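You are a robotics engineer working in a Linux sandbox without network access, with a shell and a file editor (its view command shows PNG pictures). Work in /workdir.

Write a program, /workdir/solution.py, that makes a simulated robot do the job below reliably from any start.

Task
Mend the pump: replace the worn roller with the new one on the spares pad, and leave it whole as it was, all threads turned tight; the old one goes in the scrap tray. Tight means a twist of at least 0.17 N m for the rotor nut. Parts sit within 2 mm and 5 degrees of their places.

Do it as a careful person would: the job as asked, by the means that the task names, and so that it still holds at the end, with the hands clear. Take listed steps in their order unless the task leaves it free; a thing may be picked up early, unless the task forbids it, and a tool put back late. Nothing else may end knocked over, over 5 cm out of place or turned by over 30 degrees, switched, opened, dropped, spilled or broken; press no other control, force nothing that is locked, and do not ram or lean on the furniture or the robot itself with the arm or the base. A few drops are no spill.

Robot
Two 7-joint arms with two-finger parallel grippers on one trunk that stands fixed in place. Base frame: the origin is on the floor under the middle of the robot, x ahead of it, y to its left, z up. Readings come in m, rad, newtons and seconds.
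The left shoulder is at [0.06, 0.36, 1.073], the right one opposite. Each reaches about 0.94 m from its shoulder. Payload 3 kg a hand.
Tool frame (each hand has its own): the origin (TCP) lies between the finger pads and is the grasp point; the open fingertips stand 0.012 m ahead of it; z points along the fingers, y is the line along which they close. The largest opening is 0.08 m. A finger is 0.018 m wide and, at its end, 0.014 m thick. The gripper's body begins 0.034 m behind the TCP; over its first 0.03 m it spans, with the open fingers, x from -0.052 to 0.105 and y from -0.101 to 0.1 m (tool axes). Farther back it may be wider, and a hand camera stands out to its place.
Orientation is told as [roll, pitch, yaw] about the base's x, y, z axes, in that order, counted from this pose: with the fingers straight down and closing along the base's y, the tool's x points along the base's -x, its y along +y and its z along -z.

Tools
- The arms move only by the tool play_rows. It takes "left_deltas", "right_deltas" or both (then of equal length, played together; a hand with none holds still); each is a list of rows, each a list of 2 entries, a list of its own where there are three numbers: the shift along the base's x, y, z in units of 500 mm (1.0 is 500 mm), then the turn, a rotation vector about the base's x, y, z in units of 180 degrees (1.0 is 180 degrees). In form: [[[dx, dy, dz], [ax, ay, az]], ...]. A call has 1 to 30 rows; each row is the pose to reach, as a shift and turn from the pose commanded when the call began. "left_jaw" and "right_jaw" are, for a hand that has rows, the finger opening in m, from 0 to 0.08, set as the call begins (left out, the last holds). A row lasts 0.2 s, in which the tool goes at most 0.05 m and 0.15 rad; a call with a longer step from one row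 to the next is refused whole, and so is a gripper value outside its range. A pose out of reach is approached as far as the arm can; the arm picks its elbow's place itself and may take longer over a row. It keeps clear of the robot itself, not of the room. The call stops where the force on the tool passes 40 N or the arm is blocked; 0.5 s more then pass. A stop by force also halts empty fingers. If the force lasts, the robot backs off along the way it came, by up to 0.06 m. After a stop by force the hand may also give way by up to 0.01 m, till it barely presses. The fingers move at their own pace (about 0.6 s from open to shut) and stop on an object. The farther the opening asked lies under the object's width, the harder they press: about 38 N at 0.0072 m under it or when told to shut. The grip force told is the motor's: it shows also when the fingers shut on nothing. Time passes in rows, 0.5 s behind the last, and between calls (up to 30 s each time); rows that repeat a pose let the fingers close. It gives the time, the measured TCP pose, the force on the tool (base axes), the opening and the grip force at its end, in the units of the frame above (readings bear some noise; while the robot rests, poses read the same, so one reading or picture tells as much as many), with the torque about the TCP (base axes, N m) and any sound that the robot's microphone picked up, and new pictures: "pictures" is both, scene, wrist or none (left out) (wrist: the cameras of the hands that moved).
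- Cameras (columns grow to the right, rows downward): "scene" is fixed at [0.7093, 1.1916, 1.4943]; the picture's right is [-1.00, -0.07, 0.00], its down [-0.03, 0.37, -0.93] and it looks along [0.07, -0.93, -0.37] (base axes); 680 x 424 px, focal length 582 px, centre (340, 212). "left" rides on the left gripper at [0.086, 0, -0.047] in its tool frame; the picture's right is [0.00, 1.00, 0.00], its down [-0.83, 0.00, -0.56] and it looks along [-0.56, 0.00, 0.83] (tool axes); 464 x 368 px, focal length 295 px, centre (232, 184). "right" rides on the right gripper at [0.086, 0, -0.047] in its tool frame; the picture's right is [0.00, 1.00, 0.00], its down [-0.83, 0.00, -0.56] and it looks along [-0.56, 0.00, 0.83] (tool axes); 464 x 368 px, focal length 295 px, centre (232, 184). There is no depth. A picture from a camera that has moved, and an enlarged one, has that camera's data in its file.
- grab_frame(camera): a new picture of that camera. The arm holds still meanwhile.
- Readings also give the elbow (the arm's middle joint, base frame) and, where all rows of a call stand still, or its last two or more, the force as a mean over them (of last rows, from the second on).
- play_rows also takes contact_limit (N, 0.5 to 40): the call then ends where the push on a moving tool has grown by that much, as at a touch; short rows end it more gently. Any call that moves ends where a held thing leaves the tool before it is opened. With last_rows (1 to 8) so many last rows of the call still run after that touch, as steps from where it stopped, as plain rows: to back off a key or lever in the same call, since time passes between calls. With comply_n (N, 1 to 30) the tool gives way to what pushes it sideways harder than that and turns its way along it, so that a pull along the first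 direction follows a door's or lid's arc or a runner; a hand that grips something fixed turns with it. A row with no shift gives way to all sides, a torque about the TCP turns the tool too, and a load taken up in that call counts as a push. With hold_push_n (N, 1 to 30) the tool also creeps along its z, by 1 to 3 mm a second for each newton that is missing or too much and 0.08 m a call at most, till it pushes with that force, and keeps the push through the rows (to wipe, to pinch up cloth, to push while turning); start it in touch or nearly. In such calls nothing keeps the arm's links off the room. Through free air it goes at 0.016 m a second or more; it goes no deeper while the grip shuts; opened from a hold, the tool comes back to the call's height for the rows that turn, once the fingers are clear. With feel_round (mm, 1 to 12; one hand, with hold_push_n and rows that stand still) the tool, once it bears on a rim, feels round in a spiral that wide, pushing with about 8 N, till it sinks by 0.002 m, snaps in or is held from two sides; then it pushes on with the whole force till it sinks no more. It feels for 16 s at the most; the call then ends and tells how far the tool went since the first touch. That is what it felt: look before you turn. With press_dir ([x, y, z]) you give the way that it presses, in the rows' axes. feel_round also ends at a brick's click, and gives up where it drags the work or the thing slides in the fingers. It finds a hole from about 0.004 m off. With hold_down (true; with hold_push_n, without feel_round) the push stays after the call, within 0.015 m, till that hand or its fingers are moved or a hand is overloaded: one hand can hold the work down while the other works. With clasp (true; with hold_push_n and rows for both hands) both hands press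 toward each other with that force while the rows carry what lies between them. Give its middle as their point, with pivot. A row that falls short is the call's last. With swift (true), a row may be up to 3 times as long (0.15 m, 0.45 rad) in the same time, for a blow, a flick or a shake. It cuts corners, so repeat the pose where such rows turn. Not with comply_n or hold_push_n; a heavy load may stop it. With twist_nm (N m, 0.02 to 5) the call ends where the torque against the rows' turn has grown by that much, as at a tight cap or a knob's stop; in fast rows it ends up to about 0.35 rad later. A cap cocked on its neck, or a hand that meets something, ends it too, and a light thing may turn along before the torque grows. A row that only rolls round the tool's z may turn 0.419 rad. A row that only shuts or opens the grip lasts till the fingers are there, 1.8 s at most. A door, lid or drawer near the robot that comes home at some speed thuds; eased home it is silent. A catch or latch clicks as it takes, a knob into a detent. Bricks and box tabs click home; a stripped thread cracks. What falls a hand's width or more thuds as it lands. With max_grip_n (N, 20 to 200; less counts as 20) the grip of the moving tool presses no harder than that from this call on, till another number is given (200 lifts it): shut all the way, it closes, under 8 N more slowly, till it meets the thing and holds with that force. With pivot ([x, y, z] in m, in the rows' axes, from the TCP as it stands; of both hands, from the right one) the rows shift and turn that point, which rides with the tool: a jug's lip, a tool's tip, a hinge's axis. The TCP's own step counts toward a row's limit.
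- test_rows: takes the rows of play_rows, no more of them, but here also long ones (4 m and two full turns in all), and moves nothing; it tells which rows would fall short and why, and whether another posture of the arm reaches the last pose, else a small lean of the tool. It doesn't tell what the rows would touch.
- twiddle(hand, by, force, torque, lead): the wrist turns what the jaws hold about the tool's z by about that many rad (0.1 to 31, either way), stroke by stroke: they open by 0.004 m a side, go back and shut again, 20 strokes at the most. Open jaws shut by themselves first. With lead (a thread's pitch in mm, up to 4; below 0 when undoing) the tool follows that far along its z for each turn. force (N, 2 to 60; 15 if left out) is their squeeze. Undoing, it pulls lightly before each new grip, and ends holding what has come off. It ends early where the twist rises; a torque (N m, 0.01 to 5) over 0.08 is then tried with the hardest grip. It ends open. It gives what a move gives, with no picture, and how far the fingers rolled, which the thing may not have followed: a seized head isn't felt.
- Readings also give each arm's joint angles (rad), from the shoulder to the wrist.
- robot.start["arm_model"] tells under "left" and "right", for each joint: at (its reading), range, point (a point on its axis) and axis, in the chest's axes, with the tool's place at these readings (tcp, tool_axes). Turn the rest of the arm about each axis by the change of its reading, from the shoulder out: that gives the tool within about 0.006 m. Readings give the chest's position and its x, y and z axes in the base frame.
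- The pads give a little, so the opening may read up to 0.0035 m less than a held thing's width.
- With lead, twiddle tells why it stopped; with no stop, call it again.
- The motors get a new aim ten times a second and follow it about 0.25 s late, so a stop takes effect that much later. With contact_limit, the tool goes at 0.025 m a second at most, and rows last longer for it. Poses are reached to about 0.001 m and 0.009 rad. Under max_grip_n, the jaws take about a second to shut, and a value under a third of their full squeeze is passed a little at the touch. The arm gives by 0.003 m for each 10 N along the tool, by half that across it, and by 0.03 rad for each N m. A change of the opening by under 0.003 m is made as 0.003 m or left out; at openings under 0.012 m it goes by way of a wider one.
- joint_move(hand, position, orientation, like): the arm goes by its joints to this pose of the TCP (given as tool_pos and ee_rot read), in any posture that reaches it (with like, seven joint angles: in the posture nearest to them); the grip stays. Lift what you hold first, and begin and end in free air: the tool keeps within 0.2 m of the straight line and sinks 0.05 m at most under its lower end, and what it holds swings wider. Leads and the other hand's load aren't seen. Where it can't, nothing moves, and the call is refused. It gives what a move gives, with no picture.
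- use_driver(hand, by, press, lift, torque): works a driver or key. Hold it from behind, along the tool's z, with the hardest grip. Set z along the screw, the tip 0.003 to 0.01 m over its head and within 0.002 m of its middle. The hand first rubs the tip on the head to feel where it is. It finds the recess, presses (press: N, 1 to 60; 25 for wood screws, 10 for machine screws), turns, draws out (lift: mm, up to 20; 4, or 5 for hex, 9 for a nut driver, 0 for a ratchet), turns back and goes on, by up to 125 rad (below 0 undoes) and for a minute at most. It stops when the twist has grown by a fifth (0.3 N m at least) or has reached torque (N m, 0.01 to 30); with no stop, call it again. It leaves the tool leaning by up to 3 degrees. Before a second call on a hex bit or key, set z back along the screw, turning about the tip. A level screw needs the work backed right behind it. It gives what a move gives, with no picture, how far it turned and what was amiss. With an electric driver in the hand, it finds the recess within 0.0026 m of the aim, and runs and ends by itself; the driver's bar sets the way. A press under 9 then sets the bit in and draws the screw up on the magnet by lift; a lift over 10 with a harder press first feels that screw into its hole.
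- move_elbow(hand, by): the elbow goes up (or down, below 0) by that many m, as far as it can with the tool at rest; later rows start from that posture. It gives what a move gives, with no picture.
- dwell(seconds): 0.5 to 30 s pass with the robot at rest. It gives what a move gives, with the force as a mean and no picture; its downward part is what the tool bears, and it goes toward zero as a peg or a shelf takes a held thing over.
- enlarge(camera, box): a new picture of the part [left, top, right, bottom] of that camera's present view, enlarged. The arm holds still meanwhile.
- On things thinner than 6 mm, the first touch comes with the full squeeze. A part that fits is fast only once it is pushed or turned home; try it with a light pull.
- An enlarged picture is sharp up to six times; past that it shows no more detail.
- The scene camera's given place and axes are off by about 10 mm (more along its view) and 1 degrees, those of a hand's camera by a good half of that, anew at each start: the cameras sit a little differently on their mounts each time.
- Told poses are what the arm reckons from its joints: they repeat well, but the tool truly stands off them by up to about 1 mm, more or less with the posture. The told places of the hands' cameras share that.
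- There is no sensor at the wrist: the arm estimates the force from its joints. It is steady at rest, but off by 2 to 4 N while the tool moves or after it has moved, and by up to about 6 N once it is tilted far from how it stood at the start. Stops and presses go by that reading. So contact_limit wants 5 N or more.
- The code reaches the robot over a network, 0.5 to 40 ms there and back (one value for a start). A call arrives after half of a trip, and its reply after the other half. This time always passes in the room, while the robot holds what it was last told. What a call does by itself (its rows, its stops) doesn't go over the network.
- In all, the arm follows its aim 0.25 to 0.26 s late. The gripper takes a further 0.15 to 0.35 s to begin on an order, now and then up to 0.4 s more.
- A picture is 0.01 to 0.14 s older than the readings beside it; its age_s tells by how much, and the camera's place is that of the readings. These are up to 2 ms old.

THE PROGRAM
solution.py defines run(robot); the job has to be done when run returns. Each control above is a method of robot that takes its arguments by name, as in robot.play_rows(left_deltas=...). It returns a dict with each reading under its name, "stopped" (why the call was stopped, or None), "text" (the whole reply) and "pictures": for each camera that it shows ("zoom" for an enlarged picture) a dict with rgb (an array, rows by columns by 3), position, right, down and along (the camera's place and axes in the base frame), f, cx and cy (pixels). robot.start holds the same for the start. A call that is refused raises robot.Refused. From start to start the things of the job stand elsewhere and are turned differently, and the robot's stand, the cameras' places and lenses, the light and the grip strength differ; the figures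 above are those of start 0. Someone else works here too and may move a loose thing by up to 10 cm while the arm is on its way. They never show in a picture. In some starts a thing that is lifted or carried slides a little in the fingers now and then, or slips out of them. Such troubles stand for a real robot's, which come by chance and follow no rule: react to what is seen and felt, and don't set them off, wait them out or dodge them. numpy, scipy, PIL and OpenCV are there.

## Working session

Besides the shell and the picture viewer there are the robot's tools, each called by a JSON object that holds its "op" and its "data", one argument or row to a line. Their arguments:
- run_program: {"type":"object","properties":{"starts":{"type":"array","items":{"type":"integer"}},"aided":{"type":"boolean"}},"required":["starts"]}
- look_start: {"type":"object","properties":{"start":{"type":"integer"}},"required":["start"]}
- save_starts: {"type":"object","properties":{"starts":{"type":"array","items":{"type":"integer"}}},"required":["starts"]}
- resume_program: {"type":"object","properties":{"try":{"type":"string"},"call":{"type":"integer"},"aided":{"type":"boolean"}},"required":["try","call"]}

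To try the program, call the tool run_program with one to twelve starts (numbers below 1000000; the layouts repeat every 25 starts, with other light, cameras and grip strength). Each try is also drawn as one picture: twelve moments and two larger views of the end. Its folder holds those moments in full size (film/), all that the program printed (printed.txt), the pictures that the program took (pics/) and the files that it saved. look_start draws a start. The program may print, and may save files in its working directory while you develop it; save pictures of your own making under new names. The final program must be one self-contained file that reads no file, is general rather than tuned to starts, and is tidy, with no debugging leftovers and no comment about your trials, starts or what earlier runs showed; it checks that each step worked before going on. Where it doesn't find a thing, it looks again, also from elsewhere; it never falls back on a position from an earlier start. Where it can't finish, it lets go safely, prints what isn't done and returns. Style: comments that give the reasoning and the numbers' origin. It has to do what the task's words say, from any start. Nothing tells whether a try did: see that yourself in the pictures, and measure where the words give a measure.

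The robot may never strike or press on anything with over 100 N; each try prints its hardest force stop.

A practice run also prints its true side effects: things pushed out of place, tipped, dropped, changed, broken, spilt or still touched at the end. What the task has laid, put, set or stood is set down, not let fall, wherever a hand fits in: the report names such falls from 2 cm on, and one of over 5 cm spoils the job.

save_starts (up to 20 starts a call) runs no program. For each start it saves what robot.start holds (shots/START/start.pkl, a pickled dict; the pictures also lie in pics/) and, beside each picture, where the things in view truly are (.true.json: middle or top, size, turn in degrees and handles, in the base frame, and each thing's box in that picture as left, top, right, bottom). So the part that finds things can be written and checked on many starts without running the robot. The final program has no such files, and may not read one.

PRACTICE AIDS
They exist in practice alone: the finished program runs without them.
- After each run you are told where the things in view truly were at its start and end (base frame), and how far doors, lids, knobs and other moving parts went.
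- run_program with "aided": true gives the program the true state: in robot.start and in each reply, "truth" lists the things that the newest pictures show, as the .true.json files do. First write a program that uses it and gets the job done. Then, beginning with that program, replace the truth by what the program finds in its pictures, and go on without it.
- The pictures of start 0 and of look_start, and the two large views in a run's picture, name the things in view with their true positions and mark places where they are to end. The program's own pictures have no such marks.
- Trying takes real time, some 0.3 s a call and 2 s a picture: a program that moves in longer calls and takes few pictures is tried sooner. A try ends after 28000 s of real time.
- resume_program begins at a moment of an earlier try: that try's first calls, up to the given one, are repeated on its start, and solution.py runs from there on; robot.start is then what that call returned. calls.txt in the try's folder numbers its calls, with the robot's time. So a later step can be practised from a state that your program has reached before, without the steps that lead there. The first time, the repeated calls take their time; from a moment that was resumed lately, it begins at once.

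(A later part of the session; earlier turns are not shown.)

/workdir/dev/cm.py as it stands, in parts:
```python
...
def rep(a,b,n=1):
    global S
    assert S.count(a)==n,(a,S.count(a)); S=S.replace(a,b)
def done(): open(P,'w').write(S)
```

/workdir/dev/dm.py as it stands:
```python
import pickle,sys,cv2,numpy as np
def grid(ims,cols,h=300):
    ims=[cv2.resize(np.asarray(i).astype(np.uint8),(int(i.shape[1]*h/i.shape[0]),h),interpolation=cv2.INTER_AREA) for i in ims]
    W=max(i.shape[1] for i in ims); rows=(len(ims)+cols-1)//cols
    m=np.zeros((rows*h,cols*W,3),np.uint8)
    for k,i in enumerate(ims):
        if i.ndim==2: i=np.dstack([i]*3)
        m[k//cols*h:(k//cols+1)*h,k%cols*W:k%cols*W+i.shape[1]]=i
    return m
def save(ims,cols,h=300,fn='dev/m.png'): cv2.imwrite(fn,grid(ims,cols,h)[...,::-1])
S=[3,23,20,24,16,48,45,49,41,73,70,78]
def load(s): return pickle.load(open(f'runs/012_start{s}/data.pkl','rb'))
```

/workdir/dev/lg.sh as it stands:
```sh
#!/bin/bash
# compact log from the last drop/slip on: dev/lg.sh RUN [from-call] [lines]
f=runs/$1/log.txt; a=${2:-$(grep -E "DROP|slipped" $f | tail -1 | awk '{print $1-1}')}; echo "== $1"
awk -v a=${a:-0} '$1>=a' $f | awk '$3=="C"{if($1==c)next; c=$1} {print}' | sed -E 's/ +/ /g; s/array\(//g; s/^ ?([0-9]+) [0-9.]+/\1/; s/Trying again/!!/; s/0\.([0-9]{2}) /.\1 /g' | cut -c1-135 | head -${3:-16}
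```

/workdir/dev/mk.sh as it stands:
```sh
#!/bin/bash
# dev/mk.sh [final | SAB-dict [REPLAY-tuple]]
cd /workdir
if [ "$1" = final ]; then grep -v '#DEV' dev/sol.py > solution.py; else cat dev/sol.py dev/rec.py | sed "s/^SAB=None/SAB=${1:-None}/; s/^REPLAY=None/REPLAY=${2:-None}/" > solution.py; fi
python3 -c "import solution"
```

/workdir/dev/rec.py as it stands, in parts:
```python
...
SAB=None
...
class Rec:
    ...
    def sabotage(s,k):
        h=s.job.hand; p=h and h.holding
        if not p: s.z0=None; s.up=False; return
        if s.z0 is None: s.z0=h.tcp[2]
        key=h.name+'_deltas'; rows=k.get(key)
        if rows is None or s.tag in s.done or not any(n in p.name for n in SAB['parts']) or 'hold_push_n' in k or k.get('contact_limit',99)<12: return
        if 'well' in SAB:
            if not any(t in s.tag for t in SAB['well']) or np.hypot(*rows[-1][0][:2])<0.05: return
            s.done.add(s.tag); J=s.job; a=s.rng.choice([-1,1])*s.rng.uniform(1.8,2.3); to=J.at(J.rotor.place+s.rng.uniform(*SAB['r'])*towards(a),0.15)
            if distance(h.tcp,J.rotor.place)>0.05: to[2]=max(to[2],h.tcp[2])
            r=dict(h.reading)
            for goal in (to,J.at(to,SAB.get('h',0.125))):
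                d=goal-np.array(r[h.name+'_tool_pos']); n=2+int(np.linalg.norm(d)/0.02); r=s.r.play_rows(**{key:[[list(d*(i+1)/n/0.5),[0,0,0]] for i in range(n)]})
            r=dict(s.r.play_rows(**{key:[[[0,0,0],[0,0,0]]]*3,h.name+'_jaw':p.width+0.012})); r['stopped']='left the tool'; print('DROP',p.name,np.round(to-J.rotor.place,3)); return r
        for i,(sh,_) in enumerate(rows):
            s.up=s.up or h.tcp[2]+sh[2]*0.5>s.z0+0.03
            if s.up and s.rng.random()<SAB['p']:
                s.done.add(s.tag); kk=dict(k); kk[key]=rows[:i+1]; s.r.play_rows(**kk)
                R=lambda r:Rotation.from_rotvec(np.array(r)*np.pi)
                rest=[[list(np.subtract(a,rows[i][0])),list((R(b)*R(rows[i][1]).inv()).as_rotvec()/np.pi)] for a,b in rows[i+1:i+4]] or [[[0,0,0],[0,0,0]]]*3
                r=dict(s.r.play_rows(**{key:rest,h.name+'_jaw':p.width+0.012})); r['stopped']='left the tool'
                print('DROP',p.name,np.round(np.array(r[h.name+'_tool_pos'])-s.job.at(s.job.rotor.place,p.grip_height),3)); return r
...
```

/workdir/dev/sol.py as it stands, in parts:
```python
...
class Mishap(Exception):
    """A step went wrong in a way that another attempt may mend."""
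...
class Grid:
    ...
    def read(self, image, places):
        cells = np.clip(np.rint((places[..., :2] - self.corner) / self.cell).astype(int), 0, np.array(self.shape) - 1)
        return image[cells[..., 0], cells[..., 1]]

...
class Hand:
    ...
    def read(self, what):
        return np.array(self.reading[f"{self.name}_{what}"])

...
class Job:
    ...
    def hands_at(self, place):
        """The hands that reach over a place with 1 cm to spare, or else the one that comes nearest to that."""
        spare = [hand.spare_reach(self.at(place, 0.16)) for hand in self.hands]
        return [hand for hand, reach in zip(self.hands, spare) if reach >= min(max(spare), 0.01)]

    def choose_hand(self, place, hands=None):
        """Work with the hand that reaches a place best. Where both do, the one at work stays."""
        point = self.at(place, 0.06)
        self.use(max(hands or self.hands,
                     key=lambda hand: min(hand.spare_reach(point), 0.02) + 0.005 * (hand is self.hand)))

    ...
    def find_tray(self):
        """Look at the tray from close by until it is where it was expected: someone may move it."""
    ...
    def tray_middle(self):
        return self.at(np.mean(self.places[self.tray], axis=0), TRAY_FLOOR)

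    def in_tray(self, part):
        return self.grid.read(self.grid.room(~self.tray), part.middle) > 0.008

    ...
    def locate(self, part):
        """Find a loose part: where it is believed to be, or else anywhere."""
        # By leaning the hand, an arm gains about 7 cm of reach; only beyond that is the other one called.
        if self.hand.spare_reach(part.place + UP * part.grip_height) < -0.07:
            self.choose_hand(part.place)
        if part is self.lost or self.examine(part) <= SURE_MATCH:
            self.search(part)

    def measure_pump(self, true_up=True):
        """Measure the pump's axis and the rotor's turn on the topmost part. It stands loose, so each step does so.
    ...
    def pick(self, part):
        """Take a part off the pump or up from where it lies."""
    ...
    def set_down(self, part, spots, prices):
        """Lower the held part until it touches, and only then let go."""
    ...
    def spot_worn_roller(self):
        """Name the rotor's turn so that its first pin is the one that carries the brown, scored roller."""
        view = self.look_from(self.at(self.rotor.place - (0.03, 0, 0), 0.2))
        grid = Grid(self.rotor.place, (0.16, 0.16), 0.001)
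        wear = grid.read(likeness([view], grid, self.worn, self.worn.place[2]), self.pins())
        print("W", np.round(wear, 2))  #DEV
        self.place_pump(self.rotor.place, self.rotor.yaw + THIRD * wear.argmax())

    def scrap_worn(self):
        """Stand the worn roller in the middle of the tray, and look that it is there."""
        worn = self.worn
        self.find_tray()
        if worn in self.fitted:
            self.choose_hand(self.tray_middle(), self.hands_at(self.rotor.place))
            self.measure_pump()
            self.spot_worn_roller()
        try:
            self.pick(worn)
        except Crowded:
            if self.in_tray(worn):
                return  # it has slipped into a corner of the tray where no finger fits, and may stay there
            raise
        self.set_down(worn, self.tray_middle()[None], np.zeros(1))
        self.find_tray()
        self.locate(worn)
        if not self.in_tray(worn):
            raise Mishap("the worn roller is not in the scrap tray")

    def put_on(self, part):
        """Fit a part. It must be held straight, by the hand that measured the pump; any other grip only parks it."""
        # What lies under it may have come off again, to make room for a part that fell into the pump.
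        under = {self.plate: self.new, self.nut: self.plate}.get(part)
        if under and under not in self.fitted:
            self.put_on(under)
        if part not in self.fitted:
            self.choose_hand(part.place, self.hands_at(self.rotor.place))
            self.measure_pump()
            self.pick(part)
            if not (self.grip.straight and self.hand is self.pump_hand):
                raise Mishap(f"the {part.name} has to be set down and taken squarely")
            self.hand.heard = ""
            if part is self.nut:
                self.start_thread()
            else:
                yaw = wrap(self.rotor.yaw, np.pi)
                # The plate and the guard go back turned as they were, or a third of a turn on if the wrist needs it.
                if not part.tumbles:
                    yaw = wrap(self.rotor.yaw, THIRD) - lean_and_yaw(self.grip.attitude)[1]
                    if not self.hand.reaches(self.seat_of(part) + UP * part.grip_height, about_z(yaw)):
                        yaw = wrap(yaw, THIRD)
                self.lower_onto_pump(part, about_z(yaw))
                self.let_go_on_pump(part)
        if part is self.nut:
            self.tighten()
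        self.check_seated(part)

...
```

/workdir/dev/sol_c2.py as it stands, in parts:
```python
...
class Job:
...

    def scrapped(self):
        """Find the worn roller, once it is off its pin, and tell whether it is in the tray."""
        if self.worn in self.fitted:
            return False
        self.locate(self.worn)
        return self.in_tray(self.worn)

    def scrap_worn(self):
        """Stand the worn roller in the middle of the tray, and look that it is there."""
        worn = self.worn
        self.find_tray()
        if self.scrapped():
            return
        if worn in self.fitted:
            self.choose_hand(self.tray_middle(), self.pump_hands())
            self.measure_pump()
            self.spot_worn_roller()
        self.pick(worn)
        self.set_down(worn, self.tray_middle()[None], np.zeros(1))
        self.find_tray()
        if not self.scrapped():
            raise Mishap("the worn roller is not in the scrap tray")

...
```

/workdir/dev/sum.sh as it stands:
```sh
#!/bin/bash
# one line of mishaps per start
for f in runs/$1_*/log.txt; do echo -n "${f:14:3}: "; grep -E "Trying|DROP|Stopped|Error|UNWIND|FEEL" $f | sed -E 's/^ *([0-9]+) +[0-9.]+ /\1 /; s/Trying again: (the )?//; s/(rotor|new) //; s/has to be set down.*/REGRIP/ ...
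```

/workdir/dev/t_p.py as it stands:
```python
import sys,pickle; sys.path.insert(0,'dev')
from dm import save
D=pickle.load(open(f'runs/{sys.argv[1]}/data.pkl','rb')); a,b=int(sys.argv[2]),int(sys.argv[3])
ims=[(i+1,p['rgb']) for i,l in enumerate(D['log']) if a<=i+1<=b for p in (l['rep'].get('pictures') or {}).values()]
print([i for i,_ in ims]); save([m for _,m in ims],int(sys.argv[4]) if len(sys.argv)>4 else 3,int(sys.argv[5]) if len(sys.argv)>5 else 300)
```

```bash
cd /workdir; cat > /tmp/e.py <<'E'
exec(open('/workdir/dev/cm.py').read())
rep('''        try:
            self.pick(worn)
        except Crowded:
            if self.in_tray(worn):
                return  # it has slipped into a corner of the tray where no finger fits, and may stay there
            raise
''','''        self.pick(worn)
''')
done()
E
python3 /tmp/e.py; python3 - <<'E'
p='/workdir/dev/rec.py'; s=open(p).read()
s=s.replace("if s.up and s.rng.random()<SAB['p']:","if s.up and (s.rng.random()<SAB['p'] if 'late' not in SAB else np.hypot(*rows[-1][0][:2])>0.05 and i>=len(rows)-SAB['late']):")
open(p,'w').write(s)
E
dev/mk.sh "dict(p=0,late=2,parts=['worn'],seed=1)"
```

```text
(no output)
```

{"op": "run_program", "data": {
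  "starts": [19,244,218,12,237,231],
  "aided": true
}}

```text
start 19: the program ran to its end; ended at 667 s after 389 calls; force stops 0; side effects: pp worn was dropped, not set down; picture: runs/048_start19/film.png
truly, at the start (base frame, m): roller middle [0.767, 0.044, 0.947], turned -90.0 degrees; roller middle [0.767, -0.004, 0.947], turned -90.0 degrees; roller middle [0.651, 0.125, 0.884], turned 158.0 degrees; rotor plate middle [0.746, 0.02, 0.969], turned -90.0 degrees; rotor nut middle [0.753, 0.02, 0.984], turned -90.0 degrees; pump guard middle [0.753, 0.02, 0.972], turned -90.0 degrees; worn roller middle [0.725, 0.02, 0.947], turned -90.0 degrees; scrap top [0.718, -0.18, 0.874], turned -90.0 degrees; spares pad middle [0.708, 0.2, 0.871], turned -90.0 degrees; scrap tray middle [0.718, -0.18, 0.882], turned -90.0 degrees
truly, at the end (base frame, m): roller middle [0.767, 0.044, 0.947], turned -90.0 degrees; roller middle [0.767, -0.004, 0.947], turned -90.0 degrees; roller middle [0.725, 0.02, 0.947], turned 167.0 degrees; rotor plate middle [0.746, 0.02, 0.969], turned -90.0 degrees; rotor nut middle [0.753, 0.02, 0.984], turned 158.0 degrees; pump guard middle [0.753, 0.02, 0.972], turned -89.0 degrees; worn roller middle [0.72, -0.179, 0.888], turned -13.0 degrees; scrap top [0.718, -0.18, 0.874], turned -90.0 degrees
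truly, parts that move: left lab cupboard door turns from 0 (shut) to 108 (open) degrees: 0 at the start, 0 to 0 on the way, 0 at the end; right lab cupboard door turns from 0 (shut) to 108 (open) degrees: 0 at the start, 0 to 0 on the way, 0 at the end
The pump is mended.

start 244: the program ran to its end; ended at 695 s after 406 calls; force stops 0; side effects: pp worn was dropped, not set down; picture: runs/048_start244/film.png
truly, at the start (base frame, m): roller middle [0.767, 0.044, 0.947], turned -90.0 degrees; roller middle [0.767, -0.004, 0.947], turned -90.0 degrees; roller middle [0.651, 0.125, 0.884], turned 158.0 degrees; rotor plate middle [0.746, 0.02, 0.969], turned -90.0 degrees; rotor nut middle [0.753, 0.02, 0.984], turned -90.0 degrees; pump guard middle [0.753, 0.02, 0.972], turned -90.0 degrees; worn roller middle [0.725, 0.02, 0.947], turned -90.0 degrees; scrap top [0.718, -0.18, 0.874], turned -90.0 degrees; scrap tray middle [0.718, -0.18, 0.882], turned -90.0 degrees; spares pad middle [0.708, 0.2, 0.871], turned -90.0 degrees
truly, at the end (base frame, m): roller middle [0.767, 0.044, 0.947], turned -90.0 degrees; roller middle [0.767, -0.004, 0.947], turned -90.0 degrees; roller middle [0.725, 0.02, 0.947], turned 168.0 degrees; rotor plate middle [0.746, 0.02, 0.969], turned -90.0 degrees; rotor nut middle [0.753, 0.02, 0.984], turned 160.0 degrees; pump guard middle [0.753, 0.02, 0.972], turned -90.0 degrees; worn roller middle [0.72, -0.179, 0.888], turned 55.0 degrees; scrap top [0.719, -0.18, 0.874], turned -90.0 degrees
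truly, parts that move: left lab cupboard door turns from 0 (shut) to 108 (open) degrees: 0 at the start, 0 to 0 on the way, 0 at the end; right lab cupboard door turns from 0 (shut) to 108 (open) degrees: 0 at the start, 0 to 0 on the way, 0 at the end
The pump is mended.

start 218: the program ran to its end; ended at 334 s after 195 calls; force stops 0; side effects: pp worn was dropped, not set down; picture: runs/048_start218/film.png
truly, at the start (base frame, m): roller middle [0.817, 0.144, 0.947], turned -90.0 degrees; roller middle [0.817, 0.096, 0.947], turned -90.0 degrees; roller middle [0.7, 0.225, 0.884], turned -161.0 degrees; rotor plate middle [0.796, 0.12, 0.969], turned -90.0 degrees; rotor nut middle [0.803, 0.12, 0.984], turned -90.0 degrees; pump guard middle [0.803, 0.12, 0.972], turned -90.0 degrees; worn roller middle [0.775, 0.12, 0.947], turned -90.0 degrees; scrap top [0.768, -0.08, 0.874], turned -90.0 degrees; spares pad middle [0.758, 0.3, 0.871], turned -90.0 degrees; peristaltic pump middle [0.795, 0.12, 0.93], turned -90.0 degrees
truly, at the end (base frame, m): roller middle [0.817, 0.144, 0.947], turned -90.0 degrees; roller middle [0.817, 0.096, 0.947], turned -90.0 degrees; roller middle [0.7, 0.225, 0.884], turned -161.0 degrees; rotor plate middle [0.851, 0.253, 0.878], turned -179.0 degrees; rotor nut middle [0.767, 0.299, 0.88], turned 102.0 degrees; worn roller middle [0.748, -0.118, 0.884], turned -106.0 degrees; scrap top [0.769, -0.08, 0.874], turned -90.0 degrees
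truly, parts that move: left lab cupboard door turns from 0 (shut) to 108 (open) degrees: 0 at the start, 0 to 0 on the way, 0 at the end
Stopped: the worn roller lies where the hand can't get at it. Not done: put the worn roller in the scrap tray;

start 12: the program ran to its end; ended at 667 s after 400 calls; force stops 0; side effects: pp worn was dropped, not set down; picture: runs/048_start12/film.png
truly, at the start (base frame, m): roller middle [0.717, -0.056, 0.947], turned -90.0 degrees; roller middle [0.717, -0.104, 0.947], turned -90.0 degrees; roller middle [0.722, 0.083, 0.884], turned -35.0 degrees; rotor plate middle [0.696, -0.08, 0.969], turned -90.0 degrees; rotor nut middle [0.703, -0.08, 0.984], turned -90.0 degrees; pump guard middle [0.703, -0.08, 0.972], turned -90.0 degrees; worn roller middle [0.675, -0.08, 0.947], turned -90.0 degrees; scrap top [0.668, -0.28, 0.874], turned -90.0 degrees; spares pad middle [0.658, 0.1, 0.871], turned -90.0 degrees
truly, at the end (base frame, m): roller middle [0.717, -0.056, 0.947], turned -90.0 degrees; roller middle [0.717, -0.104, 0.947], turned -90.0 degrees; roller middle [0.675, -0.08, 0.947], turned -75.0 degrees; rotor plate middle [0.696, -0.08, 0.969], turned -90.0 degrees; rotor nut middle [0.703, -0.08, 0.984], turned 24.0 degrees; pump guard middle [0.703, -0.08, 0.972], turned -90.0 degrees; worn roller middle [0.672, -0.28, 0.888], turned -90.0 degrees; scrap top [0.669, -0.28, 0.874], turned -90.0 degrees; scrap tray middle [0.669, -0.28, 0.882], turned -90.0 degrees
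truly, parts that move: left lab cupboard door turns from 0 (shut) to 108 (open) degrees: 0 at the start, 0 to 0 on the way, 0 at the end; right lab cupboard door turns from 0 (shut) to 108 (open) degrees: 0 at the start, 0 to 0 on the way, 0 at the end
The pump is mended.

start 237: the program ran to its end; ended at 656 s after 390 calls; force stops 0; side effects: pp worn was dropped, not set down; picture: runs/048_start237/film.png
truly, at the start (base frame, m): roller middle [0.717, -0.056, 0.947], turned -90.0 degrees; roller middle [0.717, -0.104, 0.947], turned -90.0 degrees; roller middle [0.722, 0.083, 0.884], turned -35.0 degrees; rotor plate middle [0.696, -0.08, 0.969], turned -90.0 degrees; rotor nut middle [0.703, -0.08, 0.984], turned -90.0 degrees; pump guard middle [0.703, -0.08, 0.972], turned -90.0 degrees; worn roller middle [0.675, -0.08, 0.947], turned -90.0 degrees; scrap top [0.668, -0.28, 0.874], turned -90.0 degrees; spares pad middle [0.658, 0.1, 0.871], turned -90.0 degrees; scrap tray middle [0.668, -0.28, 0.882], turned -90.0 degrees
truly, at the end (base frame, m): roller middle [0.717, -0.056, 0.947], turned -90.0 degrees; roller middle [0.717, -0.104, 0.947], turned -90.0 degrees; roller middle [0.675, -0.08, 0.947], turned -74.0 degrees; rotor plate middle [0.696, -0.08, 0.969], turned -90.0 degrees; rotor nut middle [0.703, -0.08, 0.984], turned 149.0 degrees; pump guard middle [0.703, -0.08, 0.972], turned -90.0 degrees; worn roller middle [0.67, -0.278, 0.888], turned -140.0 degrees; scrap top [0.669, -0.28, 0.874], turned -90.0 degrees; scrap tray middle [0.669, -0.28, 0.882], turned -90.0 degrees
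truly, parts that move: left lab cupboard door turns from 0 (shut) to 108 (open) degrees: 0 at the start, 0 to 0 on the way, 0 at the end; right lab cupboard door turns from 0 (shut) to 108 (open) degrees: 0 at the start, 0 to 0 on the way, 0 at the end
The pump is mended.

start 231: the program ran to its end; ended at 675 s after 397 calls; force stops 0; side effects: pp worn was dropped, not set down; picture: runs/048_start231/film.png
truly, at the start (base frame, m): roller middle [0.767, 0.144, 0.947], turned -90.0 degrees; roller middle [0.767, 0.096, 0.947], turned -90.0 degrees; roller middle [0.665, 0.224, 0.884], turned 156.0 degrees; rotor plate middle [0.746, 0.12, 0.969], turned -90.0 degrees; rotor nut middle [0.753, 0.12, 0.984], turned -90.0 degrees; pump guard middle [0.753, 0.12, 0.972], turned -90.0 degrees; worn roller middle [0.725, 0.12, 0.947], turned -90.0 degrees; scrap top [0.718, -0.08, 0.874], turned -90.0 degrees; spares pad middle [0.708, 0.3, 0.871], turned -90.0 degrees; scrap tray middle [0.718, -0.08, 0.882], turned -90.0 degrees; peristaltic pump middle [0.745, 0.12, 0.93], turned -90.0 degrees
truly, at the end (base frame, m): roller middle [0.767, 0.144, 0.947], turned -90.0 degrees; roller middle [0.767, 0.096, 0.947], turned -90.0 degrees; roller middle [0.725, 0.12, 0.947], turned -173.0 degrees; rotor plate middle [0.746, 0.12, 0.969], turned -90.0 degrees; rotor nut middle [0.753, 0.12, 0.984], turned 157.0 degrees; pump guard middle [0.753, 0.12, 0.972], turned -91.0 degrees; worn roller middle [0.721, -0.079, 0.888], turned -89.0 degrees; scrap top [0.718, -0.08, 0.874], turned -90.0 degrees
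truly, parts that move: left lab cupboard door turns from 0 (shut) to 108 (open) degrees: 0 at the start, 0 to 0 on the way, 0 at the end; right lab cupboard door turns from 0 (shut) to 108 (open) degrees: 0 at the start, 0 to 0 on the way, 0 at the end
The pump is mended.
```

```bash
cd /workdir; dev/sum.sh 048; dev/lg.sh 048_start218 "" 14; dev/lg.sh 048_start231 "" 14; dev/lg.sh 048_start12 "" 12; python3 dev/t_p.py 048_start218 175 195 4 300; grep -l "worn roller slipped" runs/*/log.txt runs/*/printed.txt | tr '\n' ' '
```

```text
12/: 163 worn roller SLIP;
19/: 167 worn roller SLIP;
218: 174 worn roller SLIP;192 there is no room for the hand at the worn roll;192 Stopped: the worn roller lies where the hand c;
231: 167 worn roller SLIP;
237: 163 worn roller SLIP;
244: 168 worn roller SLIP;
== 048_start218
173 P worn roller [ 0.768 -.08 0.903] [ 0. -10. 0.] cost .35 0.35
173 DROP worn roller [-0.035 -0.2 0.134]
174 !!: the worn roller slipped out of the fingers.
188 C worn roller [ 0.751 -.12 0.871] 0.71
192 E worn roller 27:16 77:28 75:28 74:28 44:19 75:28 ([ 0.7476, -0.1192, 0.8849]), [ 0.96, -0.29, 0.05]))
192 true [0.748, -0.118, 0.884] tilt 90 yaw -106.0 ok
192 !!: there is no room for the hand at the worn roller.
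192 Stopped: the worn roller lies where the hand can't get at it. Not done: put the worn roller in the scrap tray; fit the new roller; 
999 rss 429 MB
== 048_start231
166 P worn roller [ 0.719 -0.079 0.901] [0. 0. 0.] cost .00 0.00
166 DROP worn roller [-0.034 -0.198 0.133]
167 !!: the worn roller slipped out of the fingers.
181 C worn roller [ .72 -0.086 .87 ] 0.82
185 E worn roller 92:28 ([ 0.7201, -0.0862, 0.8884]), [0., 0., 1.]))
185 true [0.721, -0.086, 0.888] tilt 0 yaw -89.0 ok
185 P worn roller [ .72 -0.086 0.901] [0. 0. 0.] cost .28 0.38
188 M worn roller [ 0.7196 -0.0863 0.8744] d[-0.5 -0.1] yaw -0.002 q0.85
194 P worn roller [ 0.719 -.08 0.901] [0. 0. 0.] cost .00 0.00
207 E worn roller 94:29 ([ .72 , -0.0791, 0.8884]), [0., 0., 1.]))
207 true [0.721, -0.079, 0.888] tilt 0 yaw -89.0 ok
211 M rotor [0.7529 0.1195 0.9334] d[ 0.1 -0.4] yaw 0.001 q0.94
215 E new roller 85:22 ([0.6648, 0.224 , 0.8844]), [0., 0., 1.]))
215 true [0.665, 0.224, 0.884] tilt 0 yaw 156.0 ok
== 048_start12
162 P worn roller [ .67 -.28 0.901] [-20. 0. 0.] cost .01 0.01
162 DROP worn roller [-0.033 -0.2 0.134]
163 !!: the worn roller slipped out of the fingers.
175 C worn roller [ 0.672 -.29 .87 ] 0.81
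179 E worn roller 97:28 ([ 0.6724, -0.2898, 0.8882]), [0., 0., 1.]))
179 true [0.671, -0.29, 0.888] tilt 0 yaw -110.0 ok
179 P worn roller [ 0.672 -.29 0.901] [-40. 0. 0.] cost .29 0.39
182 M worn roller [ 0.6719 -0.2892 0.8742] d[-0.5 0.5] yaw 0.003 q0.83
188 P worn roller [ 0.671 -.28 0.901] [-20. 0. 0.] cost .01 0.01
201 E worn roller 95:29 ([ 0.6725, -0.2801, 0.8882]), [0., 0., 1.]))
201 true [0.672, -0.28, 0.888] tilt 0 yaw -90.0 ok
203 M rotor [ 0.704 -0.0801 0.9332] d[ 0.1 -0.2] yaw 0.002 q0.90
[180, 182, 184, 186, 188, 190, 192]
runs/021_start125/log.txt runs/021_start141/log.txt runs/023_start141/log.txt runs/024_start125/log.txt runs/024_start135/log.txt runs/024_start141/log.txt runs/026_start163/log.txt runs/047_start262/log.txt runs/047_start264/log.txt runs/047_start265/log.txt runs/047_start266/log.txt runs/047_start267/log.txt runs/047_start268/log.txt runs/047_start269/log.txt runs/048_start12/log.txt runs/048_start19/log.txt runs/048_start218/log.txt runs/048_start231/log.txt runs/048_start237/log.txt runs/048_start244/log.txt 
```

View /workdir/dev/m.png

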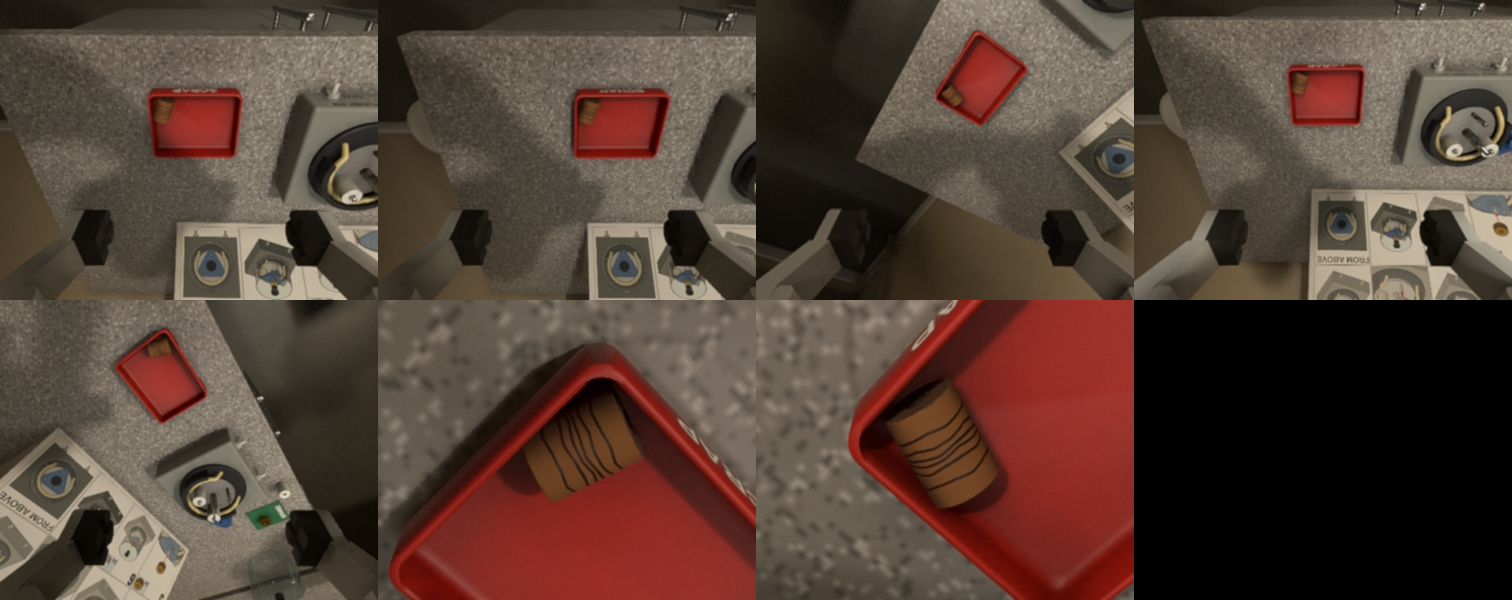

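```bash
cd /workdir; ls runs/026_start163; for r in 021_start125 021_start141 023_start141 024_start125 024_start135 024_start141 026_start163 047_start262 047_start264 047_start266 047_start267 047_start268; do echo "== $r $(grep -c DROP runs/$r/log.txt)"; grep -A12 "worn roller slipped" runs/$r/log.txt | grep -E "slipped|true|E worn" | head -3 | cut -c1-150; done; grep -h -i "slipped" runs/044*/printed.txt
```

```text
calls.txt
data.pkl
film
film.png
live.txt
log.txt
pics
printed.txt
solution.py
== 021_start125 3
271 471.7 Trying again: the worn roller slipped out of the fingers.
276 477.9 E worn roller [ 0.7806 -0.0093  0.874 ] axis [-0.01 -0.91  0.41] q [0.27 0.23 0.22 0.34 0.29 0.39 0.26 0.4  0.39 0.36]
276 477.9    true [0.956, -0.119, 0.884] tilt 180 yaw -163.0 ok
== 021_start141 3
197 332.6 Trying again: the worn roller slipped out of the fingers.
202 338.4 E worn roller [0.6756 0.0201 0.9467] axis [0.01 0.03 1.  ] q [0.23 0.61 0.11 0.25 0.24 0.16 0.26 0.3  0.31 0.33]
202 338.4    true [0.675, 0.02, 0.947] tilt 0 yaw -88.0 ok
== 023_start141 4
225 387.9 Trying again: the worn roller slipped out of the fingers.
237 401.2 E worn roller [0.83] (array([0.6761, 0.0193, 0.9454]), array([0., 0., 1.]))
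237 401.2    true [0.675, 0.02, 0.947] tilt 0 yaw -86.0 ok
== 024_start125 3
196 354.7 Trying again: the worn roller slipped out of the fingers.
208 368.4 E worn roller 35:17 49:22 52:19 56:20 53:20 38:20 False
208 368.4    true [0.888, 0.026, 0.881] tilt 90 yaw 12.0 REJECTED
== 024_start135 6
202 351.7 Trying again: the worn roller slipped out of the fingers.
214 365.2 E worn roller 82:29 (array([0.6756, 0.0208, 0.9465]), array([0., 0., 1.]))
214 365.2    true [0.675, 0.02, 0.947] tilt 0 yaw -89.0 ok
== 024_start141 4
224 402.6 Trying again: the worn roller slipped out of the fingers.
236 415.6 E worn roller 62:27 68:26 45:21 65:25 65:26 67:27 (array([0.6762, 0.0198, 0.9456]), array([-0.01, -0.02,  1.  ]))
236 415.6    true [0.675, 0.02, 0.947] tilt 0 yaw -99.0 ok
== 026_start163 0
142 245.9 Trying again: the worn roller slipped out of the fingers.
154 259.6 E worn roller 77:27 (array([ 0.6746, -0.0792,  0.9464]), array([0., 0., 1.]))
154 259.6    true [0.675, -0.08, 0.947] tilt 0 yaw -108.0 ok
== 047_start262 3
162 294.6 Trying again: the worn roller slipped out of the fingers.
178 310.6 E worn roller 89:28 (array([ 0.6688, -0.2776,  0.8878]), array([0., 0., 1.]))
178 310.6    true [0.669, -0.279, 0.888] tilt 0 yaw -81.0 ok
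== 047_start264 2
168 296.3 Trying again: the worn roller slipped out of the fingers.
186 324.9 E worn roller 86:29 (array([0.6708, 0.0098, 0.8841]), array([0., 0., 1.]))
186 324.9    true [0.671, 0.011, 0.884] tilt 0 yaw -86.0 ok
== 047_start266 3
163 299.4 Trying again: the worn roller slipped out of the fingers.
179 318.5 E worn roller 82:28 (array([0.6752, 0.0188, 0.9458]), array([0., 0., 1.]))
179 318.5    true [0.675, 0.02, 0.947] tilt 0 yaw -90.0 ok
== 047_start267 3
169 299.7 Trying again: the worn roller slipped out of the fingers.
185 315.2 E worn roller 94:28 (array([ 0.6717, -0.1838,  0.8884]), array([0., 0., 1.]))
185 315.2    true [0.672, -0.184, 0.888] tilt 0 yaw -91.0 ok
== 047_start268 3
164 300.0 Trying again: the worn roller slipped out of the fingers.
182 323.4 E worn roller 95:32 (array([ 0.7679, -0.0064,  0.8841]), array([0., 0., 1.]))
182 323.4    true [0.768, -0.005, 0.884] tilt 0 yaw -19.0 ok
Trying again: the rotor nut slipped out of the fingers.
Trying again: the rotor nut slipped out of the fingers.
Trying again: the guard slipped out of the fingers.
Trying again: the guard slipped out of the fingers.
Trying again: the rotor nut slipped out of the fingers.
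Trying again: the rotor nut slipped out of the fingers.
Trying again: the new roller slipped out of the fingers.
Trying again: the rotor nut slipped out of the fingers.
```

```bash
cd /workdir; cat > /tmp/e.py <<'E'
exec(open('/workdir/dev/cm.py').read())
a=S.index('    def scrap_worn(self):'); b=S.index('    def put_on(')
S=S[:a]+'''    def scrapped(self):
        """Find the worn roller, once it is off its pin, and tell whether it is in the tray."""
        self.locate(self.worn)
        return self.in_tray(self.worn)

    def scrap_worn(self):
        """Stand the worn roller in the middle of the tray, and look that it is there."""
        worn = self.worn
        self.find_tray()
        if worn in self.fitted:
            self.choose_hand(self.tray_middle(), self.hands_at(self.rotor.place))
            self.measure_pump()
            self.spot_worn_roller()
        elif self.scrapped():
            return  # it slipped right over the tray, and so is where it belongs
        self.pick(worn)
        self.set_down(worn, self.tray_middle()[None], np.zeros(1))
        self.find_tray()
        if not self.scrapped():
            raise Mishap("the worn roller is not in the scrap tray")

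'''+S[b:]
done()
E
python3 /tmp/e.py; dev/mk.sh
```

```text
(no output)
```

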